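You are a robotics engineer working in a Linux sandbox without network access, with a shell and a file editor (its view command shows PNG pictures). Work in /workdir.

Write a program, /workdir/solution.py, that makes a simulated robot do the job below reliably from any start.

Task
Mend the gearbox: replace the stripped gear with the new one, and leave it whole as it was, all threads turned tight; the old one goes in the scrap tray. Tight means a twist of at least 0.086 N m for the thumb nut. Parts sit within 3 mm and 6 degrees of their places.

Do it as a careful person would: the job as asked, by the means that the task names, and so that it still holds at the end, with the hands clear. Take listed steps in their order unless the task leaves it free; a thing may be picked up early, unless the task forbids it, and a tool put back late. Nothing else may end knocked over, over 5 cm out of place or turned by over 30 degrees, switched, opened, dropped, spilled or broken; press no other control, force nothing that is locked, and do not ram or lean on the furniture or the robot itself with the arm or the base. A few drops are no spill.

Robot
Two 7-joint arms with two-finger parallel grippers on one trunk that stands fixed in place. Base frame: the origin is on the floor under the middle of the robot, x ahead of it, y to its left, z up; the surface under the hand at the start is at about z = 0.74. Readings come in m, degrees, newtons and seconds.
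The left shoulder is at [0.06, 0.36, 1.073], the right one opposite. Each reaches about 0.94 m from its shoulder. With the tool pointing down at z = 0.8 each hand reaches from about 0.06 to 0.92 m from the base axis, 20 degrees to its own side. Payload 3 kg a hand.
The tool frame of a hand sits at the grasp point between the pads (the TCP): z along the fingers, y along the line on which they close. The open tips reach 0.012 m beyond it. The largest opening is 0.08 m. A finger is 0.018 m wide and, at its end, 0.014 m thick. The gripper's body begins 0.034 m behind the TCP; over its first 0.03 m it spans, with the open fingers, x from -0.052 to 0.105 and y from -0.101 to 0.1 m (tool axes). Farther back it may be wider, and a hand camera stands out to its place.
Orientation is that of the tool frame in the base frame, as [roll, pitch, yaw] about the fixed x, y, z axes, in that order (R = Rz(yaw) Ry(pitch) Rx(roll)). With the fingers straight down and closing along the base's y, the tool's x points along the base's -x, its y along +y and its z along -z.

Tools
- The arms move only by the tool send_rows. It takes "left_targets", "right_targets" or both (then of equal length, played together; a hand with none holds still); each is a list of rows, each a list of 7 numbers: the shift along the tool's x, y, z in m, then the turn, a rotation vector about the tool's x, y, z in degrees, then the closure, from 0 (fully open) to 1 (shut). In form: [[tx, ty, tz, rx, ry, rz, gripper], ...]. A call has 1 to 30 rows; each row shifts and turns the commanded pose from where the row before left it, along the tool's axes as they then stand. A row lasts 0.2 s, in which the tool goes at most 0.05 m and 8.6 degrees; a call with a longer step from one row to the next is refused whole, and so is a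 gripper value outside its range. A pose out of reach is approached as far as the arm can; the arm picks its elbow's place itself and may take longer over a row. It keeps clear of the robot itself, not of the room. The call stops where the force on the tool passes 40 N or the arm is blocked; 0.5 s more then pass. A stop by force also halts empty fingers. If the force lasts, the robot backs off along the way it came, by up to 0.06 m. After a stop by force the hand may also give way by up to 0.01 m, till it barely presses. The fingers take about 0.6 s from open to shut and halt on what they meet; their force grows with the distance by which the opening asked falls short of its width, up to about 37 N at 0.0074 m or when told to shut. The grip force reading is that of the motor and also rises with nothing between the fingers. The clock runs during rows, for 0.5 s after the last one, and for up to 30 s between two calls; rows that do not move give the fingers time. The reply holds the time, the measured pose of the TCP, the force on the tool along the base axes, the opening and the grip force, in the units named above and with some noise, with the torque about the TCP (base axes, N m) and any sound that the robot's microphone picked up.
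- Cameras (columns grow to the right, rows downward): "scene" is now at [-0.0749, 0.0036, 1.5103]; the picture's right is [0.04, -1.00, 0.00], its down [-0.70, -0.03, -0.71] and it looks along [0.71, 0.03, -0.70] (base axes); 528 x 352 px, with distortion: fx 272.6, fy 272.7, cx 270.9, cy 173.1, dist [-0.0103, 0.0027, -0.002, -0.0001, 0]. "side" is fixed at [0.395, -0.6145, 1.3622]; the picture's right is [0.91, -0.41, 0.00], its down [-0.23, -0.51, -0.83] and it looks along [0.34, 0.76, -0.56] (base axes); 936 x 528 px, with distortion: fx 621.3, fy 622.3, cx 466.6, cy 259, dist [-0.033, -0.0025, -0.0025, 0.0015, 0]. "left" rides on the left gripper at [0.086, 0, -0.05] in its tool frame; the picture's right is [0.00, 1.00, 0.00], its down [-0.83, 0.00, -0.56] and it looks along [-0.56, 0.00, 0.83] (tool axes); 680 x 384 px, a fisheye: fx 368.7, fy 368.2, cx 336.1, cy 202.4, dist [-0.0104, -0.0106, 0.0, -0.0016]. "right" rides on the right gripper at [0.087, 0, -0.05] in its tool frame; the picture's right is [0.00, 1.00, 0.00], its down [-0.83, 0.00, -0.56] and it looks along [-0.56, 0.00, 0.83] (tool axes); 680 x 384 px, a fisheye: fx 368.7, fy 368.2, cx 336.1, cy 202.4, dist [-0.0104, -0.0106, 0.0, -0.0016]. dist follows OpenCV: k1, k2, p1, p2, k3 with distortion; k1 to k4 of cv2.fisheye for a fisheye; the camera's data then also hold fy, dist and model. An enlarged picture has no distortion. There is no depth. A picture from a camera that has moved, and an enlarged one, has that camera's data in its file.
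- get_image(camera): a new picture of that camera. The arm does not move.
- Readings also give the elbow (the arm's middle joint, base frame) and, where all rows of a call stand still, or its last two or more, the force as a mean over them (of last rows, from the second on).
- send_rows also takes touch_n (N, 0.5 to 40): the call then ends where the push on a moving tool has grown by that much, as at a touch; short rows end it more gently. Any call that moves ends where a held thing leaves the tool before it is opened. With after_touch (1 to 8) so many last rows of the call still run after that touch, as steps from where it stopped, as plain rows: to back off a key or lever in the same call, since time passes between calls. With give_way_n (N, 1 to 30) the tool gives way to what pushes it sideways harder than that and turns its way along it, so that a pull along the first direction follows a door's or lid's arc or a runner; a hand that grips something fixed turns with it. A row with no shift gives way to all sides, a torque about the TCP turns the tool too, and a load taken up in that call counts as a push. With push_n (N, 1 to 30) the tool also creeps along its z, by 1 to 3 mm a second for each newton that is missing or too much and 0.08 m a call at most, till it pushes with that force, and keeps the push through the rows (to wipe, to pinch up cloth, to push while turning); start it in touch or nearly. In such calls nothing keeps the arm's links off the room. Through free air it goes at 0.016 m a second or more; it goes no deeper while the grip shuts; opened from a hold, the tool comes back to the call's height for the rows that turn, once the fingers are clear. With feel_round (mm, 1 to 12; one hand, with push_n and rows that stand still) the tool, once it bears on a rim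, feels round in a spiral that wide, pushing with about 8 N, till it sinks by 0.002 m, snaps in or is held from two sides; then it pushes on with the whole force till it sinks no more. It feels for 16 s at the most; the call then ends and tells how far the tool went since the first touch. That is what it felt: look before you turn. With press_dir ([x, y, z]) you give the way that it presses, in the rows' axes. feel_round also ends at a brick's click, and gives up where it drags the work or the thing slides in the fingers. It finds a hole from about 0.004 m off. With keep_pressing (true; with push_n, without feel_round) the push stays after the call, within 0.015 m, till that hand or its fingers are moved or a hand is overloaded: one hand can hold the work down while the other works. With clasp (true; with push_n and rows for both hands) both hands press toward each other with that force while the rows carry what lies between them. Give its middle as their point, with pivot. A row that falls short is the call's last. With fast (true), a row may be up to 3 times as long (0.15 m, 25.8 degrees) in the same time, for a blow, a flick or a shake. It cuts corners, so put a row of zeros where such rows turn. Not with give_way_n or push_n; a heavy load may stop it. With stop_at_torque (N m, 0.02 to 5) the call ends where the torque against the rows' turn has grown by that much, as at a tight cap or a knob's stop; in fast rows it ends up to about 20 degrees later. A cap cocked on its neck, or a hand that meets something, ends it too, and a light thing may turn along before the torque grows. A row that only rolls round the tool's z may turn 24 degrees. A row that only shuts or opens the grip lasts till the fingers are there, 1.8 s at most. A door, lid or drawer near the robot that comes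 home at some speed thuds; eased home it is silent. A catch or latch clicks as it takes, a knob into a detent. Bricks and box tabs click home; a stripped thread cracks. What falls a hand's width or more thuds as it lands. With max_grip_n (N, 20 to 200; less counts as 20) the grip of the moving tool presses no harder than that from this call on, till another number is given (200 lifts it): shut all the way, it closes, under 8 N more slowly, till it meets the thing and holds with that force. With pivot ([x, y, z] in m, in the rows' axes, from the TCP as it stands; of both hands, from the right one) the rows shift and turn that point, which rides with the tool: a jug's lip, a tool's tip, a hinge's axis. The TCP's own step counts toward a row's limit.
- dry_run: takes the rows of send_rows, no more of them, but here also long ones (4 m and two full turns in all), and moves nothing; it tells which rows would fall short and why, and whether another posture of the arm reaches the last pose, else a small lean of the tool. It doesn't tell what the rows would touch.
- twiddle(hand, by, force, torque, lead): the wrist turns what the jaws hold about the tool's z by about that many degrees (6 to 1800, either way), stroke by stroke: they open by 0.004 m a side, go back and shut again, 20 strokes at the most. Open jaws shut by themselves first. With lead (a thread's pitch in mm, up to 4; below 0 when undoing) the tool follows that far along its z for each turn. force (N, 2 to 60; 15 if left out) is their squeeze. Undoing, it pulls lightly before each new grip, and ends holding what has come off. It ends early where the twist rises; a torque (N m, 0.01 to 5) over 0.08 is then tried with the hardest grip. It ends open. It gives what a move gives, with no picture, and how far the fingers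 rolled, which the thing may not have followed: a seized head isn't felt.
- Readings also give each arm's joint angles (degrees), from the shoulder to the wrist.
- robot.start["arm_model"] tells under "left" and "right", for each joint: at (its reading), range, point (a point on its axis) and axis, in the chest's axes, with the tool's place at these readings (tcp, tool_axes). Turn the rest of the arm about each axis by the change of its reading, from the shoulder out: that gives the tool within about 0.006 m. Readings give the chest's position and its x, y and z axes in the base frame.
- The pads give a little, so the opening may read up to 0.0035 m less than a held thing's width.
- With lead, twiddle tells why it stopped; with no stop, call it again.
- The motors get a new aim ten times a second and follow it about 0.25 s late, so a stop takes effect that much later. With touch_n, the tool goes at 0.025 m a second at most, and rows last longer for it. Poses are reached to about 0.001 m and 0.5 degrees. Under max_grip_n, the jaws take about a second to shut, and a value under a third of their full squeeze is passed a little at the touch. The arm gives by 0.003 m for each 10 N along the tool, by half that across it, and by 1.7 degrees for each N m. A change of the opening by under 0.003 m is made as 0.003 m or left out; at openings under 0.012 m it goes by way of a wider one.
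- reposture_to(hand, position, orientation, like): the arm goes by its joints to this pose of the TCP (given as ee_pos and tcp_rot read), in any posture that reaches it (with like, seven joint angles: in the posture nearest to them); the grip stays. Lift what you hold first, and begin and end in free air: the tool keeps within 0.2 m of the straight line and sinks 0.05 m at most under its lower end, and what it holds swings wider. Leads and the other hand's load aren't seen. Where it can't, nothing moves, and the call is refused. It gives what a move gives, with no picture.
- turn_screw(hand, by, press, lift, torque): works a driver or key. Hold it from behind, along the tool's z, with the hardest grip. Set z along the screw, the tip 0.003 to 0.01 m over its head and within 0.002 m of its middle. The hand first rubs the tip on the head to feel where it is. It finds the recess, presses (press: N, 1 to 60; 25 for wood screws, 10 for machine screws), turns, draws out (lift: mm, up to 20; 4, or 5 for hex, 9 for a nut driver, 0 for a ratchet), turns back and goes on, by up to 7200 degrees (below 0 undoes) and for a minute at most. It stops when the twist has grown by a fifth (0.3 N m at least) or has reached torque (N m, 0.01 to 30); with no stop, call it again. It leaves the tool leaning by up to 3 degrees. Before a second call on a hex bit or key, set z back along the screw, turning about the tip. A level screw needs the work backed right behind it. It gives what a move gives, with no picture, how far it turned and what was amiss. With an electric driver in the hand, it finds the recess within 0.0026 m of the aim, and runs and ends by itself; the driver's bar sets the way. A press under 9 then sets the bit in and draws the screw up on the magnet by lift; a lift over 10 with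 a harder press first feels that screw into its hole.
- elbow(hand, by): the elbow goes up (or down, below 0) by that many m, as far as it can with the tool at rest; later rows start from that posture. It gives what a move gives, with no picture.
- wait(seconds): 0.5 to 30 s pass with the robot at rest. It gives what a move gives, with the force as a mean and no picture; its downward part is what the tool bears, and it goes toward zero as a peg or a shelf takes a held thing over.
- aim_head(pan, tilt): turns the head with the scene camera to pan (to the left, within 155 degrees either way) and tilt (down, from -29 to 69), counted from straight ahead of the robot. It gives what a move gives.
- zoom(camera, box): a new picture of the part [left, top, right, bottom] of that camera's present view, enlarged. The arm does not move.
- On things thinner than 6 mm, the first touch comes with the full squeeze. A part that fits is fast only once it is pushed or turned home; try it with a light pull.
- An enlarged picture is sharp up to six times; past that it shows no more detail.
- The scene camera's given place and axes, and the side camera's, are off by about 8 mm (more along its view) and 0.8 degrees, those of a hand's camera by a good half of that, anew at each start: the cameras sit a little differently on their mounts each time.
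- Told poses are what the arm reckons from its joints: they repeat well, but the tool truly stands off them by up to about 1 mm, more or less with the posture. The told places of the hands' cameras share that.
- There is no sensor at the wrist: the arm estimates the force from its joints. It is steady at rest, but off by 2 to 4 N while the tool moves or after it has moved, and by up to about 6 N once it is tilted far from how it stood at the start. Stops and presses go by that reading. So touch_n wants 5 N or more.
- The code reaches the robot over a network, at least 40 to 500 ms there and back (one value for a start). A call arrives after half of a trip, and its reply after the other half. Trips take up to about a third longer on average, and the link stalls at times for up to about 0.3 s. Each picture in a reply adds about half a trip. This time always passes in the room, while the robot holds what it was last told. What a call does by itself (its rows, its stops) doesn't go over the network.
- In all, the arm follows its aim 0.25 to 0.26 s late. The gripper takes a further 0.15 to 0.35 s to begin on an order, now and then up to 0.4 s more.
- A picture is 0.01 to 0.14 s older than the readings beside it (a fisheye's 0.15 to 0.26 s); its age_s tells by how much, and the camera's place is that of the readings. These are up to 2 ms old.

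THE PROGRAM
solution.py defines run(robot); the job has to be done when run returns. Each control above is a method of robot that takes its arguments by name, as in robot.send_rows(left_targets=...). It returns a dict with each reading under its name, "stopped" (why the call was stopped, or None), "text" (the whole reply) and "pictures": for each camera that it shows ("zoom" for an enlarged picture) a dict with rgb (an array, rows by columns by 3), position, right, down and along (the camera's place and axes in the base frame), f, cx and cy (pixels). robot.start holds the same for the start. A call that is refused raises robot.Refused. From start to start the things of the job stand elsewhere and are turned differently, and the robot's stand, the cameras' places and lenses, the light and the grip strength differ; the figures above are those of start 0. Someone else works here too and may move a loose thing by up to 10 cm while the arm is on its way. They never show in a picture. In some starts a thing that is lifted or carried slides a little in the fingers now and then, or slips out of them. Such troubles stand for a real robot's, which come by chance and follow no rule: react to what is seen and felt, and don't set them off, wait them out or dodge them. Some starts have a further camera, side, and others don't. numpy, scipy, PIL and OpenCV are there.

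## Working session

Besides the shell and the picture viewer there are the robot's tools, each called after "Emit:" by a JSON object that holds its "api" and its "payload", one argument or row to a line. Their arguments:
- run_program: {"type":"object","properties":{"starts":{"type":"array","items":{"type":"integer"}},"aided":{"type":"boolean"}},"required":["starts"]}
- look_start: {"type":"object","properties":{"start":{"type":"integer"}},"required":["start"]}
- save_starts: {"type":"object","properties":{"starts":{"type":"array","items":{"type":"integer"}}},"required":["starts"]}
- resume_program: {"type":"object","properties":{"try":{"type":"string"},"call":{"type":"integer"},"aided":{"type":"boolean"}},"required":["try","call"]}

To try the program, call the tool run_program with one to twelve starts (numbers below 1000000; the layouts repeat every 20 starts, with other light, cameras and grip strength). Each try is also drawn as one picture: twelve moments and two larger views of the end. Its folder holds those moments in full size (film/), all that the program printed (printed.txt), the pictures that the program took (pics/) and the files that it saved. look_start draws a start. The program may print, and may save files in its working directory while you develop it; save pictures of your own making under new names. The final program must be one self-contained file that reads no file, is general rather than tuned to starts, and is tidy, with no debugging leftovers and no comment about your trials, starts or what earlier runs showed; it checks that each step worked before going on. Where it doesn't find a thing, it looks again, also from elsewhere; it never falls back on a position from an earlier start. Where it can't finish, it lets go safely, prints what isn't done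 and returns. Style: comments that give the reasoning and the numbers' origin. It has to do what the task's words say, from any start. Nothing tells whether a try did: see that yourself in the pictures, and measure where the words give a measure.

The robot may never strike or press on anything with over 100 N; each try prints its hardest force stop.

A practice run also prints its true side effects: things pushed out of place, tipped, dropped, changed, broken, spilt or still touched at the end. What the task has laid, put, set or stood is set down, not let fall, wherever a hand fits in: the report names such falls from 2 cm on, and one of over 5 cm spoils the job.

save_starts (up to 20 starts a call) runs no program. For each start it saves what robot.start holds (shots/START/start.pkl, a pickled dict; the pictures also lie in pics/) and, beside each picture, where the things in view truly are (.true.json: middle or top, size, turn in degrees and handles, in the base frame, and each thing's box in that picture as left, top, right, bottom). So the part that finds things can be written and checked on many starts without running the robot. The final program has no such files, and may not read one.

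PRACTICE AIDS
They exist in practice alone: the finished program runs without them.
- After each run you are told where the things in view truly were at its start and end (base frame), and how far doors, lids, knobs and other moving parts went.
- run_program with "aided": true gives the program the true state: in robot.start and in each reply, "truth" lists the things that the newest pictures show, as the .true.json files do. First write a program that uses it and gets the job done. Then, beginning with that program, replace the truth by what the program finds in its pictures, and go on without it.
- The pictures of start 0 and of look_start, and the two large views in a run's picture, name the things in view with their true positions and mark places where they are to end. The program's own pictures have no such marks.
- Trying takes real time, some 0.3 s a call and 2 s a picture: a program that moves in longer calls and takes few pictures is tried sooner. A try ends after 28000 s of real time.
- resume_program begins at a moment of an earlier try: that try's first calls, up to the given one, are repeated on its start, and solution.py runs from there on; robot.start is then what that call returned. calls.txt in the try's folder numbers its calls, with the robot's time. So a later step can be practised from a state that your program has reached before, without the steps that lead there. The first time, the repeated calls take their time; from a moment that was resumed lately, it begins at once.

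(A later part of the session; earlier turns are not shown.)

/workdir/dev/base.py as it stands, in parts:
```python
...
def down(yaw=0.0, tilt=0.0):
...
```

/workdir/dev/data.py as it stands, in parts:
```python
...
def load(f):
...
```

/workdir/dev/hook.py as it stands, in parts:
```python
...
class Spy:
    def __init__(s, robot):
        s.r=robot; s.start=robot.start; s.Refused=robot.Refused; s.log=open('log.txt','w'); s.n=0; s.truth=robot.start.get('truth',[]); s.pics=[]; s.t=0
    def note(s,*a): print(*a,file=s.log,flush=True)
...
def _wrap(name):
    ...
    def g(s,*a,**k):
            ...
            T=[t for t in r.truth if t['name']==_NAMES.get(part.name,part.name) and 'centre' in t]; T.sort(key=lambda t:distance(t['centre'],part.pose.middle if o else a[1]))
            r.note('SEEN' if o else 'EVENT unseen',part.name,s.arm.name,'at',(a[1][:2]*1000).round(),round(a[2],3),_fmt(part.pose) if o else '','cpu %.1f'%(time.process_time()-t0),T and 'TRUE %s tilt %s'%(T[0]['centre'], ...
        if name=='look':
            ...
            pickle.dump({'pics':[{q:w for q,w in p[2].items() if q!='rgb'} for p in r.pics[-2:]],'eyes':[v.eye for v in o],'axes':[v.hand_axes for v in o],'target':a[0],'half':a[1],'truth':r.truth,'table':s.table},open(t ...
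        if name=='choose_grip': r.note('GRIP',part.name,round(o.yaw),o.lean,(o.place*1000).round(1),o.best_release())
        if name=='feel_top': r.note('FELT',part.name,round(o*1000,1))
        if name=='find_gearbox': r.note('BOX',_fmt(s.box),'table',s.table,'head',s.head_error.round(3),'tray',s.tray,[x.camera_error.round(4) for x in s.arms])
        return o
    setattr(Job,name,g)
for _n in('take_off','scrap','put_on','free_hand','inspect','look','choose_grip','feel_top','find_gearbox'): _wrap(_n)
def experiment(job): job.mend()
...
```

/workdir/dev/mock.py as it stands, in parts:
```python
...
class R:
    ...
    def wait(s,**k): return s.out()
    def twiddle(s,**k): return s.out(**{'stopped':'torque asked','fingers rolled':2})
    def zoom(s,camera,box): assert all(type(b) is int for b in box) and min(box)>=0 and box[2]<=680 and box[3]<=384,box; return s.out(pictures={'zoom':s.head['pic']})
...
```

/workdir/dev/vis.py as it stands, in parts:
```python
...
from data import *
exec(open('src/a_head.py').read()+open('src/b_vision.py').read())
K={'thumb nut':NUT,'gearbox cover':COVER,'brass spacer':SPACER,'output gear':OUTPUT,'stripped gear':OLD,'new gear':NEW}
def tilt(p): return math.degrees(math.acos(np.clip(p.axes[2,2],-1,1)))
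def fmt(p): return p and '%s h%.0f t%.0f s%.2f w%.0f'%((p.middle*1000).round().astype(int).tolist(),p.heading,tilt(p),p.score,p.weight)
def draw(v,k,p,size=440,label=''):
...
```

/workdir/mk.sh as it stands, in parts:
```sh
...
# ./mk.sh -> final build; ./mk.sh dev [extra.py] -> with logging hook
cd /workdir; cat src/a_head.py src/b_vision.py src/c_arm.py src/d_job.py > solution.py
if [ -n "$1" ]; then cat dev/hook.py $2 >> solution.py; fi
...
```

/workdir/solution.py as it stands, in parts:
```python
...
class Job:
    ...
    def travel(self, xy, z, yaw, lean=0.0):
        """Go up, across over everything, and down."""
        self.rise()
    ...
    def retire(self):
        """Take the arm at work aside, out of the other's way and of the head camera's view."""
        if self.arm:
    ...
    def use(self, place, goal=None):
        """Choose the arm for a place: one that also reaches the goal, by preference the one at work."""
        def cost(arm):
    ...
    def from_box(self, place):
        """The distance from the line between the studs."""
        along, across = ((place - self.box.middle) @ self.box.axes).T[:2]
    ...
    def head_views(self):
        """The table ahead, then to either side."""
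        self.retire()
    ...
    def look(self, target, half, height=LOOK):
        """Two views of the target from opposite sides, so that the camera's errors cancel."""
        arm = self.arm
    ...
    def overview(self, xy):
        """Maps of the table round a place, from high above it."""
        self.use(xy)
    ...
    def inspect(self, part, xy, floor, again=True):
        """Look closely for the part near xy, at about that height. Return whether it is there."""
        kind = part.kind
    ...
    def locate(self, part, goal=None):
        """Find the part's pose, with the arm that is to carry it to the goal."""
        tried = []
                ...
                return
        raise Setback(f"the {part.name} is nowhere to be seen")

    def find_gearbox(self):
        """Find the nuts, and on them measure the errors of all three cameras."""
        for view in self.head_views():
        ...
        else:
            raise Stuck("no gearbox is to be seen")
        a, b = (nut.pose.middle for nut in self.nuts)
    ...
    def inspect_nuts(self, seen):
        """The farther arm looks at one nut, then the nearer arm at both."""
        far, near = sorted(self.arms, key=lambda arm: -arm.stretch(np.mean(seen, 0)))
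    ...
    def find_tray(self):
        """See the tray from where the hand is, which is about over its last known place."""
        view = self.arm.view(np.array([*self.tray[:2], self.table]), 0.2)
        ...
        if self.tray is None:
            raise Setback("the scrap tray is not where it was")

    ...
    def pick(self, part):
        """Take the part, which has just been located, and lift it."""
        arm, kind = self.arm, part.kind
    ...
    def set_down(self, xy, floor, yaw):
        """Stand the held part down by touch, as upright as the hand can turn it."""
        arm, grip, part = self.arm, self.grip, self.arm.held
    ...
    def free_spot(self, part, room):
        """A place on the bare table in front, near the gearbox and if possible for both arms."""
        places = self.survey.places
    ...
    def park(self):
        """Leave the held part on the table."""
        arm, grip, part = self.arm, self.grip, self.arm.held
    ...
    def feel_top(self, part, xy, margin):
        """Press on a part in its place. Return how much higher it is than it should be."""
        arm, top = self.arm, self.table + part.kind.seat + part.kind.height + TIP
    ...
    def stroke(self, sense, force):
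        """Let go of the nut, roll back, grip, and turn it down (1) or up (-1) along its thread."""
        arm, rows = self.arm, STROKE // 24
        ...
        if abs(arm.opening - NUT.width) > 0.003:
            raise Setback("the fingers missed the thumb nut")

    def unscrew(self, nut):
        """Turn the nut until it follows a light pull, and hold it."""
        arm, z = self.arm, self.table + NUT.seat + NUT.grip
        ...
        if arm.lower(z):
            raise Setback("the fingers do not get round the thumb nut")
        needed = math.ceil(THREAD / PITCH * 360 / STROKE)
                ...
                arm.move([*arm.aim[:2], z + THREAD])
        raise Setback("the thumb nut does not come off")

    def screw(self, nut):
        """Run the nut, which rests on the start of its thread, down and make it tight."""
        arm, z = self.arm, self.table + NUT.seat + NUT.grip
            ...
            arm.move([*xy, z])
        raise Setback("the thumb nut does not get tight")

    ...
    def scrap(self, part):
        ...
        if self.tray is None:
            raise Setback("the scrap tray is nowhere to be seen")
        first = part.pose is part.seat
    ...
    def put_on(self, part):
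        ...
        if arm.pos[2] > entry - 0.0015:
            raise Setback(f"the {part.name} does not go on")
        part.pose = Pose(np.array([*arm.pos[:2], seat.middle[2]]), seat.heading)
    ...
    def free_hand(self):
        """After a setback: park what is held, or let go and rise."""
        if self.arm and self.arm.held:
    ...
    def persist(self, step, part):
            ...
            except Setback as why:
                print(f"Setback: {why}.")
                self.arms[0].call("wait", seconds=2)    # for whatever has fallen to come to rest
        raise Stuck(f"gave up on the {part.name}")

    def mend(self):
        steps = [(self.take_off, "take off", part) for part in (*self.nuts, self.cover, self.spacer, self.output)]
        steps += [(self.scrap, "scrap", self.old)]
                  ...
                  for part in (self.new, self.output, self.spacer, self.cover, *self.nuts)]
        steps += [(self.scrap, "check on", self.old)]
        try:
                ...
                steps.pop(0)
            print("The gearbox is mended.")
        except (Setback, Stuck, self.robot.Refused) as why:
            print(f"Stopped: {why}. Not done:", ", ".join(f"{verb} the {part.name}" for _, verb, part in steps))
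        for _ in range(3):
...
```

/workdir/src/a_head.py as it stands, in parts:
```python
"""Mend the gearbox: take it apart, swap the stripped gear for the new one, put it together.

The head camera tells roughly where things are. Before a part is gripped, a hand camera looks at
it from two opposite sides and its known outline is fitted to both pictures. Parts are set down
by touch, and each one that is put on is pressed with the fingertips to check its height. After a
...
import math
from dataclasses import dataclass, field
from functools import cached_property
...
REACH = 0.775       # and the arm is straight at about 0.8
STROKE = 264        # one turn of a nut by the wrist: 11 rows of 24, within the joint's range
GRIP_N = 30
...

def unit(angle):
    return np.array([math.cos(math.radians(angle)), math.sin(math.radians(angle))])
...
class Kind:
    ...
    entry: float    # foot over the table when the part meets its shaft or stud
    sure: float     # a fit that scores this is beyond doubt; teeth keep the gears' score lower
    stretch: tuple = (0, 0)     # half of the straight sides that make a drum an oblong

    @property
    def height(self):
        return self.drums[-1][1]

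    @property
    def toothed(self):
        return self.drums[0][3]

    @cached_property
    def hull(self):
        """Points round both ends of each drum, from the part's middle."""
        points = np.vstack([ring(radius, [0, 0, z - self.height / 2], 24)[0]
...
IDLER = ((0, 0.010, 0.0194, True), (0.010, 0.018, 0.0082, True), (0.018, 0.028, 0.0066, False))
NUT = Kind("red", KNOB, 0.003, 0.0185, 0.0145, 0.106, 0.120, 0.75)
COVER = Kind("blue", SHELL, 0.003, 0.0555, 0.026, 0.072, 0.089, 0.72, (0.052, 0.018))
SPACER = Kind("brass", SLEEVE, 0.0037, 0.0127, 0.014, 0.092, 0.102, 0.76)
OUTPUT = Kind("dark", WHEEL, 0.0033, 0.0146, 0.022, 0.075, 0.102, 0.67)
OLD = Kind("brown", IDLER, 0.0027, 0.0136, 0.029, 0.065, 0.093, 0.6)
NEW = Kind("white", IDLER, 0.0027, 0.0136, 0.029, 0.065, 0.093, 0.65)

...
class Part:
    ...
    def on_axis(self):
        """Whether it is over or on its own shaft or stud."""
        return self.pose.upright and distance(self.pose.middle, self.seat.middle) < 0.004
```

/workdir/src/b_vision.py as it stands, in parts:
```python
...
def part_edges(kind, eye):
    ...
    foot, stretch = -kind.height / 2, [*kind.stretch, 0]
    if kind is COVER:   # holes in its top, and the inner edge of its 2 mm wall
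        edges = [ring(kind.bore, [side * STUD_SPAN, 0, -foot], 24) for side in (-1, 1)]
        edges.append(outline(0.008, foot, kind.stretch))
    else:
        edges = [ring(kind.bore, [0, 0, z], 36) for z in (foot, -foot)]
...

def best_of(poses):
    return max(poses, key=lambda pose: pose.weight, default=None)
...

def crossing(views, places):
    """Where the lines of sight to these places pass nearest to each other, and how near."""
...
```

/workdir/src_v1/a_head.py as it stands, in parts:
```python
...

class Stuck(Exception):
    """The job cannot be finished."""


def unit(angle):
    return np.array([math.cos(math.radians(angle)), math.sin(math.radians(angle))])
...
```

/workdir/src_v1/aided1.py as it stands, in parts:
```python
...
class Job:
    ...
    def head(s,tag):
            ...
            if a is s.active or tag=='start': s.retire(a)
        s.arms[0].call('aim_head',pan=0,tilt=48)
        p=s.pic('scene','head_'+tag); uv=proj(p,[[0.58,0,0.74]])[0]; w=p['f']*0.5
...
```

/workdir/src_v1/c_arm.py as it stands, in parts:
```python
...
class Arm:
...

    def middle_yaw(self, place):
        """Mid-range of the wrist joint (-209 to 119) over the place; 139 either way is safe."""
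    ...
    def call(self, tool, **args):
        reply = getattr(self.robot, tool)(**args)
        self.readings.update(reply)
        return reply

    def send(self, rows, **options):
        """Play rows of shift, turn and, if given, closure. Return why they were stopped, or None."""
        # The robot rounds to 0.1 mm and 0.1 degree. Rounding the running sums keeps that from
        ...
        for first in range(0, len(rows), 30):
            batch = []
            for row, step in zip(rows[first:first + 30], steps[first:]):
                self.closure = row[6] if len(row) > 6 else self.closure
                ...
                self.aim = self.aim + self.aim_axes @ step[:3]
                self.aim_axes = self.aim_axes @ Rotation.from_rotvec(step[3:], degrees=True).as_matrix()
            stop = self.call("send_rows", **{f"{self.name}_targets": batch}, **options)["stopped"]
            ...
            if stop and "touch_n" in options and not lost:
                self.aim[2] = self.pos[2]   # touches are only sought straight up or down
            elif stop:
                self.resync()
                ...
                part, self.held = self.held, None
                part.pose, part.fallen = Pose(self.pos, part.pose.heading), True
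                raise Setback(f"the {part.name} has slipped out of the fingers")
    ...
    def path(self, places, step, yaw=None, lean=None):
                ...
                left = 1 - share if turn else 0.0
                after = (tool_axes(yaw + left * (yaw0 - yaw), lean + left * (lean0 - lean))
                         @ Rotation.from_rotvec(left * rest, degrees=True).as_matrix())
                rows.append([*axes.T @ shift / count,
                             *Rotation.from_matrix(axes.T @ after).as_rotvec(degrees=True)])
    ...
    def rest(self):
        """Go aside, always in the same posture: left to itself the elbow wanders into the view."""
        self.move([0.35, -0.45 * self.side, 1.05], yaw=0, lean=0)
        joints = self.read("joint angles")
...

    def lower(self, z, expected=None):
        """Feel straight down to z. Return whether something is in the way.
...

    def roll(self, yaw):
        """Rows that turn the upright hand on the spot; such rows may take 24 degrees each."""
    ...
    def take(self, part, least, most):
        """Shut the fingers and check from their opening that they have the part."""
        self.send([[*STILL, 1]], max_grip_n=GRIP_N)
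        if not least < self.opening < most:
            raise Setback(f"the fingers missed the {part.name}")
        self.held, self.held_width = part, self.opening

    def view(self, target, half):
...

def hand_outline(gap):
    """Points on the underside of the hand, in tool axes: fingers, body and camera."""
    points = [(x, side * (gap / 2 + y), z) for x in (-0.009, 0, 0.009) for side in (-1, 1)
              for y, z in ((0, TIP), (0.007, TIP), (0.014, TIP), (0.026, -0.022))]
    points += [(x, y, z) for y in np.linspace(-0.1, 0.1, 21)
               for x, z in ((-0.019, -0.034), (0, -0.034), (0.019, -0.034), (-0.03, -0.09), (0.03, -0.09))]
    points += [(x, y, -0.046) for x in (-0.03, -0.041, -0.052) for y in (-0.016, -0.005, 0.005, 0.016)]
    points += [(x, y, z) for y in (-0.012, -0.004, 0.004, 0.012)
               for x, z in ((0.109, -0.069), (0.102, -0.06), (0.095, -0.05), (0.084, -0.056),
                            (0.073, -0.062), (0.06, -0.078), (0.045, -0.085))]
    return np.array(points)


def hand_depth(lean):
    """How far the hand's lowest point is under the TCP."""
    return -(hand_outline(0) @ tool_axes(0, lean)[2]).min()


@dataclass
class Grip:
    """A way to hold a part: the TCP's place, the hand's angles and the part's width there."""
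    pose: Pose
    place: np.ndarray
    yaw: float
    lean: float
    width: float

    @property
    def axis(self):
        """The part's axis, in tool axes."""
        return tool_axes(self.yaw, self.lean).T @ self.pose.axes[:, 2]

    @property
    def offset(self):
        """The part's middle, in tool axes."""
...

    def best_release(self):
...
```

```bash
cd /workdir && python - <<'E'
def edit(f,pairs):
    s=open(f).read()
    for a,b in pairs:
        assert s.count(a)==1,(f,a,s.count(a)); s=s.replace(a,b)
    open(f,'w').write(s)
edit('src/a_head.py',[('''def unit(angle):''','''class Stuck(Exception):
    """The job cannot be finished."""


def unit(angle):'''),
('''    sure: float     # a fit that scores this is beyond doubt; teeth keep the gears' score lower
''','''    doubt: tuple    # a fit that scores below is false, above it is sure; teeth score lower
'''),
('0.120, 0.75)','0.120, (0.5, 0.74))'),('0.089, 0.72, (0.052','0.089, (0.55, 0.75), (0.052'),('0.102, 0.76)','0.102, (0.55, 0.76))'),
('0.102, 0.67)','0.102, (0.58, 0.66))'),('0.093, 0.6)','0.093, (0.5, 0.6))'),('0.093, 0.65)','0.093, (0.56, 0.65))'),
('''    @property
    def upright(self):
        return self.axes[2, 2] > math.cos(math.radians(10))
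''','''    @property
    def tilt(self):
        return math.degrees(math.acos(np.clip(self.axes[2, 2], -1, 1)))

    @property
    def upright(self):
        return self.tilt < 6

    def flipped(self):
        return Pose(self.middle, self.axes * [1, -1, -1], self.score)
''')])
edit('src/b_vision.py',[('''    if kind is COVER:   # holes in its top, and the inner edge of its 2 mm wall
        edges = [ring(kind.bore, [side * STUD_SPAN, 0, -foot], 24) for side in (-1, 1)]
        edges.append(outline(0.008, foot, kind.stretch))
''','''    if kind is COVER:   # the holes tell its top from its open side
        edges = [ring(kind.bore, [side * STUD_SPAN, 0, -foot], 24) for side in (-1, 1)]
''')])
s=open('src/b_vision.py').read()
s=s[:s.index('def best_of')]+'''def best_of(views, kind, poses, tumbled):
    """Refine the poses and take the best. A nut's or the cover's outline is the same either way up."""
    poses += [pose.flipped() for pose in poses[:3] if kind in (NUT, COVER)]
    return max((refine(views, kind, pose, tumbled) for pose in poses),
               key=lambda pose: pose.weight, default=Pose(None))


def fit_standing(view, kind, xy, floor, taken):
    """The pose of a part that stands on the floor."""
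    attitudes = [turned(heading) for heading in range(0, 180 if kind is COVER else 1, 4)]
    return best_of([view], kind, search([view], kind, xy, [floor], taken, attitudes)[:2], False)


def fit_tumbled(views, kind, xy, floors, taken):
    """The pose of a part that may lie any way up."""
    if kind is COVER:
        return best_of(views, kind, silhouettes(views, raised(xy, np.mean(floors)))[:3], True)
    # 18 degrees apart, which is near enough for refine() to get from one to the truth.
    attitudes = [turned(heading, tilt) for tilt in range(0, 181, 18) for heading in np.linspace(
        0, 360, max(1, round(20 * math.sin(math.radians(tilt)))), endpoint=False)]
    return best_of(views, kind, search(views, kind, xy, floors, taken, attitudes)[:8], True)


'''+s[s.index('def crossing'):]
open('src/b_vision.py','w').write(s)
edit('src/c_arm.py',[
('''        reply = getattr(self.robot, tool)(**args)
''','''        try:
            reply = getattr(self.robot, tool)(**args)
        except self.robot.Refused as why:
            self.resync()
            raise Setback(f"{tool} was refused: {why}") from why
'''),
('''            batch = []
''','''            batch, before = [], self.aim
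'''),
('self.aim_axes @ Rotation.from_rotvec(step[3:], degrees=True).as_matrix()','self.aim_axes @ spun(step[3:])'),
('''                self.aim[2] = self.pos[2]   # touches are only sought straight up or down
''','''                way = self.aim - before     # touches are only sought along straight lines
                self.aim = before + way * ((self.pos - before) @ way) / (way @ way + 1e-12)
'''),
('Pose(self.pos, part.pose.heading), True','Pose(self.pos, part.pose.axes), True'),
('''                after = (tool_axes(yaw + left * (yaw0 - yaw), lean + left * (lean0 - lean))
                         @ Rotation.from_rotvec(left * rest, degrees=True).as_matrix())
''','''                after = tool_axes(yaw + left * (yaw0 - yaw), lean + left * (lean0 - lean)) @ spun(left * rest)
'''),
('self.move([0.35, -0.45 * self.side, 1.05], yaw=0, lean=0)','self.move([0.3, -0.65 * self.side, 1.08], yaw=0, lean=0)'),
])
s=open('src/c_arm.py').read()
s=s[:s.index('    def lower(')]+'''    def feel(self, place, force=6, expected=None):
        """Feel the way straight to the place. Return whether something is in the way.

        The force is only estimated, so a stop counts as a touch at the height at which one is
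        expected, or when the hand gets no further at the next go.
        """
        for _ in range(8):
            before = self.pos
            if not self.send(self.path([place], 0.004), touch_n=force):
                return False
            if math.dist(before, self.pos) < 0.0008 or (expected and abs(self.pos[2] - expected) < 0.0015):
                break
        return True

'''+s[s.index('    def roll('):]
s=s.replace('''        """Shut the fingers and check from their opening that they have the part."""
        self.send([[*STILL, 1]], max_grip_n=GRIP_N)
        if not least < self.opening < most:
            raise Setback(f"the fingers missed the {part.name}")
        self.held, self.held_width = part, self.opening
''','''        """Shut the fingers. Return whether, by their opening, they have the part."""
        self.send([[*STILL, 1]], max_grip_n=GRIP_N)
        if least < self.opening < most:
            self.held, self.held_width = part, self.opening
        return self.held is part
''')
s=s[:s.index('def hand_outline')]+'''def hand_outline(gap):
    """Points on the hand, in tool axes: fingers, body, the box and the camera on it, and wrist."""
    points = [(x, side * (gap / 2 + y), z) for x in (-0.009, 0, 0.009) for side in (-1, 1)
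              for y, z in ((0, TIP), (0.007, TIP), (0.014, TIP), (0.014, -0.006), (0.026, -0.022))]
    points += [(x, y, z) for y in np.linspace(-0.1, 0.1, 21)
               for x, z in ((-0.019, -0.034), (0, -0.034), (0.019, -0.034), (-0.03, -0.09), (0.03, -0.09))]
    points += [(x, y, z) for y in (-0.016, -0.005, 0.005, 0.016)
               for x, z in ((-0.03, -0.046), (-0.041, -0.046), (-0.052, -0.046), (-0.052, -0.081))]
    points += [(x, y, z) for y in (-0.012, -0.004, 0.004, 0.012)
               for x, z in ((0.109, -0.069), (0.102, -0.06), (0.095, -0.05), (0.084, -0.056),
                            (0.073, -0.062), (0.06, -0.078), (0.045, -0.085))]
    return np.vstack([points, ring(0.055, [0, 0, -0.14], 12)[0], ring(0.06, [0, 0, -0.2], 12)[0]])


def hand_depth(lean):
    """How far the hand's lowest point is under the TCP: a fingertip, the box or the camera."""
    sin, cos = math.sin(math.radians(lean)), math.cos(math.radians(lean))
    return max(z * cos - x * sin for x, z in ((-0.009, TIP), (0.009, TIP), (-0.052, -0.046), (0.095, -0.05)))


def gaps(points, blocks):
    """How near the points come to each block, given as middle, axes and half sizes; below 0 is inside."""
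    points = np.reshape(points, (-1, 3))
    return np.array([(np.abs((points - middle) @ axes) - half).max(1).min() for middle, axes, half in blocks])


@dataclass
class Grip:
    """A way to hold a part that lies at a pose."""
    kind: Kind
    pose: Pose
    place: np.ndarray       # of the TCP
    yaw: float
    lean: float
    width: float            # of the part, between the fingers
    play: float = 0.021     # by how much the fingers are wider open than that
    slanted: bool = False   # the hand comes and goes along its fingers rather than vertically

    @property
    def way_out(self):
        return -tool_axes(self.yaw, self.lean)[:, 2] if self.slanted else UP

    @property
    def plain(self):
        """Whether hand and part are upright and in line, as they have to be to put it on."""
        return self.pose.upright and not self.lean and distance(self.place, self.pose.middle) < 0.003

    def held(self, yaw, lean):
        """The part's pose, counted from the TCP, when the hand has these angles."""
        turn = tool_axes(yaw, lean) @ tool_axes(self.yaw, self.lean).T
        return Pose(turn @ (self.pose.middle - self.place), turn @ self.pose.axes)

    def height(self, lean):
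        """The TCP over the floor when the part touches it."""
        held = self.held(self.yaw, lean)
        return self.kind.depth(held.axes) - held.middle[2]

    def release(self):
        """The lean at which to stand the part down, and a cost for its tilt and its fall then.

        Beyond 53 degrees the hand meets the floor before a small part does. One degree of tilt
        counts as a quarter of a mm of fall.
        """
        costs = {lean: (self.held(self.yaw, lean).tilt / 4000 + max(0, hand_depth(lean) - self.height(lean)))
                 for lean in (self.lean, *range(-28, 66, 3))}
        return min(costs.items(), key=lambda item: item[1])

    def sweep(self):
        """Points that the hand passes through on its way to the part."""
        steps = [back * self.way_out + up * UP for back, up in
                 ((0, 0), (0.015, 0), (0.03, 0), (0.05, 0), (0.05, 0.025), (0.05, 0.05), (0.05, 0.08))]
        hand = hand_outline(self.width + self.play) @ tool_axes(self.yaw, self.lean).T
        return self.place + hand + np.array(steps)[:, None]
'''
open('src/c_arm.py','w').write(s)
E
cat > src/d_job.py <<'E'


# The job


class Job:
    def __init__(self, robot):
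        readings = dict(robot.start)
        self.arms = [Arm(robot, readings, name) for name in ("right", "left")]
        self.arm = None                 # the one at work; the other waits aside
        self.grip = None                # how it holds its part
        self.table = TABLE_Z
        self.head_error = np.zeros(3)
        self.box = self.leaflet = None  # poses of the gearbox and of the leaflet's foot behind it
        self.tray = None
        self.survey = None              # the table as it was at first
        self.scrapped = False           # the stripped gear was last set down in the tray
        self.nuts = [Part("thumb nut", NUT), Part("thumb nut", NUT)]
        self.cover = Part("cover", COVER)
        self.spacer = Part("spacer", SPACER)
        self.output = Part("output gear", OUTPUT)
        self.old = Part("stripped gear", OLD)
        self.new = Part("new gear", NEW)
        self.parts = [*self.nuts, self.cover, self.spacer, self.output, self.old, self.new]

    # Getting about

    @property
    def ceiling(self):
        """The height at which to cross; a cover that is held askew may hang far down."""
        askew = self.arm.held is self.cover and not self.grip.plain
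        return self.table + TRAVEL + 0.09 * askew

    def rise(self):
        if self.arm.aim[2] < self.ceiling - 0.003:
            self.arm.move(raised(self.arm.aim, self.ceiling))

    def travel(self, xy, z, yaw, lean=0.0):
        """Go up, across over everything, and down."""
        self.rise()
        heights = [z] if z >= self.ceiling else [self.ceiling, z]
        self.arm.move(*(raised(xy, height) for height in heights), yaw=yaw, lean=lean)

    def retire(self):
        """Take the arm at work aside, out of the other's way and of the head camera's view."""
        if self.arm:
            self.rise()
            self.arm.rest()
            self.arm = None

    def switch(self, arm):
        if arm is not self.arm:
            self.retire()
            self.arm = arm

    def use(self, place, goal=None):
        """Choose the arm for a place: one that also reaches the goal, by preference the one at work."""
        def cost(arm):
            beyond = 0 if goal is None else arm.shortfall(goal)
            return (100 * arm.shortfall(place) + (beyond > 0) + beyond
                    + 0.1 * (arm is not self.arm) + 0.01 * arm.stretch(place))
        self.switch(min(self.arms, key=cost))

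    def work_yaw(self):
        """The yaw in the wrist's mid-range at which the fingers close across the gearbox."""
        return nearest(self.box.heading, self.arm.middle_yaw(self.box.middle), 180)

    def on_box(self, along, across, height):
        return raised(self.box.middle + self.box.axes @ [along, across, 0], self.table + height)

    def from_box(self, place):
        """The distance from the line between the studs."""
        along, across = ((place - self.box.middle) @ self.box.axes).T[:2]
        return np.hypot(np.maximum(np.abs(along) - STUD_SPAN, 0), across).T

    def from_leaflet(self, place):
        return (self.leaflet.middle - place)[..., :2] @ self.leaflet.axes[:2, 0]

    # Looking

    def head_views(self):
        """The table ahead, then to either side."""
        self.retire()
        for pan in (0, 25, -25):
            self.arms[0].call("aim_head", pan=pan, tilt=48)
            # The middle half of the picture spans the metre of table that the arms reach.
            reply = self.arms[0].call("zoom", camera="scene", box=[128, 85, 400, 267])
            yield View(reply["pictures"]["zoom"], self.head_error)

    def look(self, target, half, height=LOOK):
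        """Two views of the target from opposite sides, so that the camera's errors cancel."""
        arm, place = self.arm, target.copy()
        if self.leaflet:    # the turning hand needs 0.11 all round, of which the leaflet's lean gives 0.08
            place -= max(0, 0.035 - self.from_leaflet(place)) * self.leaflet.axes[:, 0]
        stretch = arm.stretch(place)
        xy = arm.shoulder + (place[:2] - arm.shoulder) * np.clip(stretch, NEAR, REACH) / stretch
        first, second = sorted(arm.middle_yaw(xy) + np.array([-90, 90]),
                               key=lambda yaw: abs(yaw - arm.aim_angles()[0]))
        self.travel(xy, target[2] + height, first)
        arm.must([STILL])   # a picture may be 0.26 s old
        views = [arm.view(target, half)]
        arm.must(arm.roll(second) + [STILL])
        return views + [arm.view(target, half)]

    def overview(self, place):
        """Maps of the table round a place, from high above it."""
        self.use(place)
        return [Survey(view, self.table + 0.008) for view in self.look(raised(place, self.table), 0.2, 0.28)]

    def fit_both(self, views, kind, xy, floor, taken):
        """Fit a standing part in each view by itself, and make one pose of the two."""
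        a, b = (fit_standing(view, kind, xy, floor, taken) for view in views)
        score = min(a.score, b.score)
        if score < kind.doubt[0] or a.upright != b.upright:
            return Pose(None)
        middle = (a.middle + b.middle) / 2
        if self.arm.camera_error is None:   # at a known height, the views differ by twice that error
            self.arm.camera_error = views[0].hand_axes.T @ (b.middle - middle)
        else:
            crossed, miss = crossing(views, [a.middle, b.middle])
            if miss > 0.003:
                return Pose(None)
            if abs(crossed[2] - middle[2]) > 0.003:     # the crossing's height is good to 2 mm
                middle = crossed
        return Pose(middle, turned((a.heading + nearest(b.heading, a.heading, 180)) / 2, a.tilt), score)

    def recognise(self, views, part, xy, floor):
        """The part's pose near xy and about that floor, or None."""
        kind, (least, sure) = part.kind, part.kind.doubt
        taken = [other.pose.middle for other in self.parts if other.pose and other is not part
                 and (other.kind is kind or other.kind.toothed and kind.toothed)]
        poses = [self.fit_both(views, kind, xy, floor, taken)]
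        low = floor < self.table + 0.04
        if poses[0].score < sure and self.box:
            # It may lie any way up: on the table, in the tray, or anywhere on the gearbox.
            floors = self.table + (np.array([0, 0.005]) if low else np.arange(0.062, STUD_TOP + 0.003, 0.004))
            poses.append(fit_tumbled(views, kind, xy, floors, taken))
            if low and max(pose.score for pose in poses) < least and kind is not COVER:
                # The gearbox may hide it from one side.
                single = [fit_tumbled([view], kind, xy, [floor], taken) for view in views]
                poses += [pose for pose in single if pose.score > sure - 0.03]
        pose = max(poses, key=lambda pose: pose.score)
        if pose.score < least:
            return None
        if kind is SPACER and pose.tilt > 90:   # it is the same at both ends
            pose = pose.flipped()
        if kind is COVER and pose.axes[:, 0] @ part.pose.axes[:, 0] < 0:    # so is the cover, but
            pose.axes = pose.axes * [-1, -1, 1]                             # it goes back as it was
        return pose

    def inspect(self, part, xy, floor, again=True):
        """Look closely for the part near xy, at about that height. Return whether it is there."""
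        views = self.look(raised(xy, floor + part.kind.height), SPAN + part.kind.radius + 0.005)
        pose = self.recognise(views, part, xy, floor)
        if not pose:
            return False
        part.pose, part.fallen = pose, False
        if again and (distance(pose.middle, xy) > 0.015 or abs(part.foot - floor) > 0.015):
            return self.inspect(part, pose.middle, part.foot, again=False)
        return True

    def places_for(self, part):
        """Places at which to look for a part, at the height of its floor; the likeliest first."""
        last = (part.pose or self.box).middle
        # Things that were there from the start, and the other nut, only look like it.
        known = [xy for xy, _ in self.survey.candidates(part.kind) if part.pose]
        known += [other.pose.middle for other in self.parts
                  if other.pose and other is not part and other.kind is part.kind]

        def by_distance(places):
            return sorted(places, key=lambda place: distance(place, last))

        def likely(surveys):
            found = [(distance(xy, last) - 0.3 * clear, raised(xy, self.table)) for survey in surveys
                     for xy, clear in survey.candidates(part.kind)
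                     if min(arm.shortfall(xy) for arm in self.arms) < 0.05 and self.from_box(xy) > 0.02
                     and self.from_leaflet(xy) > 0 and all(distance(xy, other) > 0.02 for other in known)]
            return [place for _, place in sorted(found, key=lambda item: item[0])[:4]]

        on_top = by_distance(self.on_box(along, 0, 0.085) for along in (-0.03, 0.03))
        if part.pose:
            if not part.fallen:
                yield raised(last, part.foot)
            elif self.from_box(last) > 0.04:
                yield raised(last, self.table)
            if self.from_box(last) < 0.07:
                yield from on_top
            yield from likely(self.overview(last))
        else:
            yield from likely([self.survey])
        yield from likely(self.overview(self.box.middle + [0.09, 0, 0]))    # hidden from the head
        for view in self.head_views():
            yield from likely([Survey(view, self.table + 0.008)])
        yield from on_top
        yield from by_distance(self.on_box(along, across, 0) for along in (-0.09, 0, 0.09)
                               for across in (-0.05, 0.05))

    def locate(self, part, goal=None):
        """Find the part's pose, with the arm that is to carry it to the goal."""
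        for _ in range(2):
            tried = []
            for place in self.places_for(part):
                if all(math.dist(place, other) > 0.02 for other in tried):
                    tried.append(place)
                    self.use(place, goal)
                    if self.inspect(part, place, place[2]):
                        if self.arm.shortfall(part.pose.middle):
                            self.use(part.pose.middle, goal)
                        return
        raise Stuck(f"the {part.name} is nowhere to be seen")

    def find_gearbox(self):
        """Find the nuts, and on them measure the errors of all three cameras."""
        for view in self.head_views():
            seen = Survey(view, self.table + NUT.seat + 0.009).nuts_on_cover()
            if seen and self.inspect_nuts(seen):
                break
        else:
            raise Stuck("no gearbox is to be seen")
        a, b = (nut.pose.middle for nut in self.nuts)
        self.box = Pose((a + b) / 2, turned(bearing(b - a)))
        self.head_error[:2] = (self.box.middle - np.mean(seen, 0))[:2]
        view.eye += self.head_error
        self.survey = Survey(view, self.table + 0.008)
        self.tray = self.survey.tray()
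        self.leaflet = self.survey.leaflet(raised(self.box.middle, self.table))
        # The fingertips have to work 2.5 mm over the cover, so its height is felt.
        self.travel(self.box.middle, self.ceiling, self.work_yaw())
        higher = self.feel_top(self.cover, self.box.middle, 0.02)
        self.table += higher
        for arm in self.arms:
            if arm.camera_error is not None:
                arm.camera_error[0] -= higher * 0.087 / (LOOK + 0.05)   # the parallax of that height
        for part in self.parts:
            self.mark_seat(part, (part.pose or self.box).middle)

    def inspect_nuts(self, seen):
        """The farther arm looks at one nut, then the nearer arm at both."""
        far, near = sorted(self.arms, key=lambda arm: -arm.stretch(np.mean(seen, 0)))
        pairs = sorted(zip(self.nuts, seen), key=lambda pair: far.stretch(pair[1]))
        for arm, (nut, xy) in ((far, pairs[0]), (near, pairs[0]), (near, pairs[1])):
            self.switch(arm)
            if not self.inspect(nut, xy, self.table + NUT.seat) and arm is near:
                return False
        return abs(distance(*(nut.pose.middle for nut in self.nuts)) - 2 * STUD_SPAN) < 0.004

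    def mark_seat(self, part, xy):
        part.seat = Pose(raised(xy, self.table + part.kind.seat + part.kind.height / 2), self.box.axes)
        if part is not self.new:
            part.pose = part.seat

    def find_tray(self):
        """See the tray from where the hand is, which is about over its last known place."""
        view = self.arm.view(raised(self.tray, self.table), 0.2)
        self.tray = Survey(view, self.table + 0.015).tray()
        if self.tray is None:
            raise Setback("the scrap tray is not where it was")

    # Choosing a grip

    def blocks(self, part):
        """What stands round a part, as blocks."""
        blocks = [(self.on_box(0, 0, (low + high) / 2), self.box.axes, [length, width, (high - low) / 2])
                  for length, width, low, high in ((0.075, 0.04, 0, 0.006),         # base plate
                                                   (0.054, 0.012, 0, 0.06),         # legs and motor
                                                   (0.062, 0.028, 0.06, COVER.seat))]   # housing
        blocks += [(raised(other.seat.middle, self.table), np.eye(3), [0.003, 0.003, other.kind.entry])
                   for other in (*self.nuts, self.output, self.old)]                # studs, shafts
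        for other in self.parts:
            if other.pose and other is not part:
                blocks += other.blocks()
        if self.tray is not None and distance(self.tray, part.pose.middle) > 0.05:
            blocks.append((raised(self.tray, self.table), np.eye(3), [0.06, 0.06, 0.022]))
        leaning = self.leaflet.axes @ turned(0, 27)
        return blocks + [(self.leaflet.middle + 0.1 * leaning[:, 0], leaning, [0.1, 0.3, 0.3])]

    def cover_grips(self, part):
        """Across the width, which the fingers then level; anywhere along it, if need be."""
        pose, middle = part.pose, self.arm.middle_yaw(part.pose.middle)
        if abs(pose.axes[2, 1]) > 0.7:
            return      # it lies on its side
        level = Pose(pose.middle, turned(pose.heading, math.degrees(math.atan2(-pose.axes[2, 0], pose.axes[2, 2]))))
        for turn, along, up, lean in product((0, 180), (0, -0.025, 0.025, -0.048, 0.048), (0.009, -0.009), LEANS):
            # Turn 0 leaves it the same way round on the gearbox.
            yaw = nearest(pose.heading + self.work_yaw() - self.box.heading + turn, middle)
            grip = Grip(COVER, level if not pose.upright or pose.tilt > 2 else Pose(pose.middle, turned(pose.heading)),
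                        pose.middle + level.axes @ [along, 0, up], yaw, lean, COVER.width, 0.024)
            yield grip, 0.02 * (turn > 0 and grip.plain) + 0.1 * abs(along) - 0.2 * (grip.place - pose.middle)[2]

    def grips(self, part):
        """Ways to take a round part as it lies, each with a cost for its drawbacks."""
        kind, pose, arm = part.kind, part.pose, self.arm
        middle, toward = arm.middle_yaw(pose.middle), bearing(pose.axes[:, 2])
        yaws = [nearest(toward, middle), nearest(toward + 180, middle), *np.arange(middle - 135, middle + 136, 15)]
        low, high, radius, _ = max(kind.drums, key=lambda drum: drum[2])
        for yaw, lean in product(yaws, LEANS):
            if pose.tilt < 25:  # by the hub
                place = pose.middle + (kind.grip - kind.height / 2) * pose.axes[:, 2]
                yield (Grip(kind, pose, place + (hand_depth(lean) - TIP) * UP, yaw, lean, kind.width),
                       0.00002 * abs(yaw - middle - 15 * arm.side))
                continue
            # Tipped: across the widest drum and square to the axis, so that leaning the hand
            # turns the axis up. A grip askew only serves to get the part into the open.
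            centre = pose.middle + (low + high - kind.height) / 2 * pose.axes[:, 2]
            axes = tool_axes(yaw, lean)
            for aside in (-0.005, 0, 0.005):    # where on the pads' width it comes to lie
                place = centre - aside * axes[:, 0]
                back = max(0, part.foot + 0.0015 + hand_depth(lean) - place[2]) / -axes[2, 2]
                yield (Grip(kind, pose, place - back * axes[:, 2], yaw, lean, 2 * radius),
                       0.03 * abs(axes[:, 1] @ pose.axes[:, 2]) + 3 * max(0, back - 0.008))

    def choose_grip(self, part):
        """The best grip that has not failed before, and how near the hand comes to anything."""
        arm, blocks, options = self.arm, self.blocks(part), []
        if part is self.cover:
            blocks += part.blocks()
        for grip, cost in self.cover_grips(part) if part is self.cover else self.grips(part):
            # The wrist, 0.21 up the hand, has to be within reach, and bends outward by 35 degrees.
            wrist = grip.place - 0.21 * tool_axes(grip.yaw, grip.lean)[:, 2]
            cost += 10 * (max(0, arm.shortfall(wrist) - 0.01) + (abs(grip.yaw - arm.middle_yaw(wrist)) > 139)
                          + max(0, arm.stretch(wrist) - arm.stretch(grip.place) - 0.12)
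                          + max(0, self.table + hand_depth(grip.lean) - grip.place[2]))
            cost += 0.2 * sum(math.dist(grip.place, failed.place) < 0.01
                              and abs(nearest(grip.yaw - failed.yaw, 0, 180)) < 25 for failed in part.failed_grips)
            if part.pose.upright:
                cost += 0.008 * (not grip.plain) + 0.0002 * abs(grip.lean)
            else:
                cost += 0.4 * grip.release()[1]
            options += [(cost, grip), (cost + 0.015, replace(grip, play=0.008))]
            if grip.lean:
                options += [(cost + 0.01, replace(grip, slanted=True))]
        best = (math.inf, None, -1)
        for cost, grip in sorted(options, key=lambda option: option[0]):
            if cost > best[0]:
                break
            room = gaps(grip.sweep(), blocks)
            cost += 20 * np.maximum(0.006 - room, 0).sum()
            if cost < best[0]:
                best = (cost, grip, room.min())
        return best[1:]

    # Taking and leaving

    def pick(self, part):
        """Take the part, which has just been located, and lift it."""
        arm, kind = self.arm, part.kind
        if part.on_axis:
            standing = Pose(part.pose.middle, self.box.axes)
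            self.grip = Grip(kind, standing, standing.middle + (kind.grip - kind.height / 2) * UP,
                             self.work_yaw(), 0, kind.width)
        else:
            self.grip, room = self.choose_grip(part)
            if kind is COVER and room < 0 and (not self.grip or part.foot < self.table + 0.04):
                self.drag_cover()
                raise Setback("the cover had to be pulled clear first")
        if part.on_axis and kind is NUT:
            self.unscrew(part)
        else:
            self.close_on(part, self.grip)
        self.rise()

    def close_on(self, part, grip):
        arm, start = self.arm, grip.place + 0.05 * grip.way_out
        arm.set_gap(grip.width + grip.play)
        self.travel(start, max(start[2], self.ceiling), grip.yaw, grip.lean)
        part.failed_grips.append(grip)
        if arm.feel(start, 12):
            raise Setback(f"the hand does not get to the {part.name}")
        arm.feel(grip.place)
        slack = 0.002 if part.pose.upright else 0.4 * grip.width
        if math.dist(arm.pos, grip.place) > 0.005 or not arm.take(part, grip.width - slack, grip.width + 0.003):
            arm.open(grip.width + grip.play)
            arm.move(start)
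            raise Setback(f"the fingers missed the {part.name}")
        part.failed_grips.pop()
        if grip.slanted:
            arm.move(start)

    def drag_cover(self):
        """With a fingertip, pull the cover into the open, or from its side over onto its rim."""
        arm, pose, blocks = self.arm, self.cover.pose, self.blocks(self.cover)
        shifts = np.linspace(0, 0.08, 5)[:, None, None]
        edges = pose.middle + np.vstack([outline(0.01, z, COVER.stretch)[0] for z in (-0.017, 0.017)]) @ pose.axes.T
        on_side = abs(pose.axes[2, 1]) > 0.7

        def drawback(way):
            end = pose.middle + 0.08 * way
            return (np.maximum(-gaps(edges + shifts[1:] * way, blocks), 0).sum() + arm.shortfall(end)
                    - 0.1 * min(self.from_box(end), 0.16) + 0.004 * on_side * (way @ pose.axes[:, 2]))

        way = min((raised(unit(angle), 0) for angle in range(0, 360, 15)), key=drawback)
        place = pose.middle + 0.01 * way + (0.017 + TIP) * UP
        yaw = max(arm.middle_yaw(place) + np.arange(-135, 136, 15), key=lambda yaw: gaps(
            place + shifts * way + hand_outline(0) @ tool_axes(yaw).T, blocks).min())
        arm.set_gap(0)
        self.travel(place, self.ceiling, yaw)
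        arm.feel(raised(place, self.table + TIP))
        arm.send(arm.path([arm.aim + 0.08 * way], 0.005), push_n=6)
        self.cover.pose, self.cover.fallen = Pose(arm.pos, pose.axes), True

    def set_down(self, xy, floor, yaw):
        """Stand the held part down by touch, as upright as the hand can turn it."""
        arm, grip, part = self.arm, self.grip, self.arm.held
        lean = 0 if grip.plain else grip.release()[0]
        held = grip.held(yaw, lean)
        xy, z = xy[:2] - held.middle[:2], floor + max(grip.height(lean), hand_depth(lean))
        self.travel(xy, z + 0.035, yaw, lean)
        arm.feel(raised(xy, z - 0.008), expected=z)
        if grip.plain and arm.pos[2] > z + 0.011:   # it slides in the fingers by less than that
            self.survey.bare[distance(self.survey.places, xy) < part.kind.radius] = False
            raise Setback(f"something is in the way of the {part.name}")
        part.pose = Pose(raised(arm.pos + held.middle, floor + part.kind.depth(held.axes)), held.axes)
        part.fallen = not held.upright
        arm.open(arm.opening + 0.016)
        self.rise()

    def free_spot(self, part, room, least=NEAR, most=REACH):
        """A place on the bare table in front, near the gearbox and if possible for both arms."""
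        places = self.survey.places
        clear = ndimage.distance_transform_edt(self.survey.bare) * Survey.CELL
        for other in self.parts:
            if other.pose and other is not part:
                clear = np.minimum(clear, distance(places, other.pose.middle) - other.kind.radius)
        if self.tray is not None:
            clear = np.minimum(clear, distance(places, self.tray) - 0.07)
        # The gripper's body, 0.1 to either side, must stay off the housing.
        stretch = self.arm.stretch(places)
        usable = ((self.from_box(places) > 0.15) & (places[..., 0] < self.box.middle[0] - 0.05)
                  & (places[..., 0] > 0.33) & (stretch > least + 0.03) & (stretch < most - 0.015))
        farther = np.max([arm.stretch(places) for arm in self.arms], 0)
        cost = (distance(places, self.box.middle) + 20 * np.maximum(room - clear, 0)
                + 3 * np.maximum(farther - REACH + 0.015, 0))
        return places[usable][cost[usable].argmin()]

    def park(self):
        """Leave the held part on the table."""
        arm, grip, part = self.arm, self.grip, self.arm.held
        if grip.plain:
            self.set_down(self.free_spot(part, part.kind.radius + 0.04), self.table, self.work_yaw())
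            return
        # The hand leans toward the shoulder: its wrist is then up to 0.17 nearer than the part,
        # and 0.1 farther when it comes back to turn the part some more.
        xy = self.free_spot(part, 0.13, NEAR + 0.12, REACH - 0.09)
        away = bearing(xy[:2] - arm.shoulder)
        self.set_down(xy, self.table, away + 180 * arm.side * (grip.release()[0] > 0))

    def feel_top(self, part, xy, margin):
        """Press on a part in its place. Return how much higher it is than it should be."""
        arm, top = self.arm, self.table + part.kind.seat + part.kind.height + TIP
        arm.move(raised(xy, top + margin))
        arm.open(0.0095)    # astride the shafts and studs, yet on the narrowest hub
        arm.feel(raised(xy, top - margin), expected=top)
        height = arm.pos[2] - top
        self.rise()
        return height

    # Nuts

    def stroke(self, sense, force):
        """Let go of the nut, roll back, grip, and turn it down (1) or up (-1) along its thread."""
        arm, rows = self.arm, STROKE // 24
        start = arm.middle_yaw(arm.aim) + sense * STROKE / 2
        arm.set_gap(0.028)
        arm.must([STILL, *arm.roll(start), [*STILL, 1]]
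                 + [[0, 0, sense * PITCH * 24 / 360, 0, 0, sense * 24]] * rows, max_grip_n=force)
        if abs(arm.opening - NUT.width) > 0.003:
            raise Setback("the fingers missed the thumb nut")

    def unscrew(self, nut):
        """Turn the nut until it follows a light pull, and hold it."""
        arm, xy, z = self.arm, nut.pose.middle, self.table + NUT.seat + NUT.grip
        arm.set_gap(0.032)
        self.travel(xy, z + 0.025, self.grip.yaw)
        if arm.feel(raised(xy, z)):
            raise Setback("the fingers do not get round the thumb nut")
        needed = math.ceil(THREAD / PITCH * 360 / STROKE)
        for count in range(1, needed + 8):
            # A light grip centres itself best, but the first stroke has to break the nut loose.
            self.stroke(-1, 20 if 1 < count < needed else GRIP_N)
            if count >= needed:
                if not arm.send(arm.path([arm.aim + 0.006 * UP], 0.003), touch_n=9):
                    arm.held, arm.held_width = nut, arm.opening
                    return
                arm.open(0.028)
                arm.move(raised(arm.aim, z + THREAD))
        raise Setback("the thumb nut does not come off")

    def screw(self):
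        """Run the nut, which rests on the start of its thread, down and make it tight."""
        arm, xy, z = self.arm, self.arm.pos, self.table + NUT.seat + NUT.grip
        arm.must([[0, 0, 0, 0, 0, 20]] * 6, push_n=5)   # pressed on, so that the thread catches
        arm.open(0.028)
        arm.move(raised(xy, z + THREAD))
        for _ in range(int(THREAD / PITCH * 360 / STROKE) - 1):
            self.stroke(1, 20)
        arm.open(0.028)
        arm.must(arm.roll(arm.middle_yaw(xy)))
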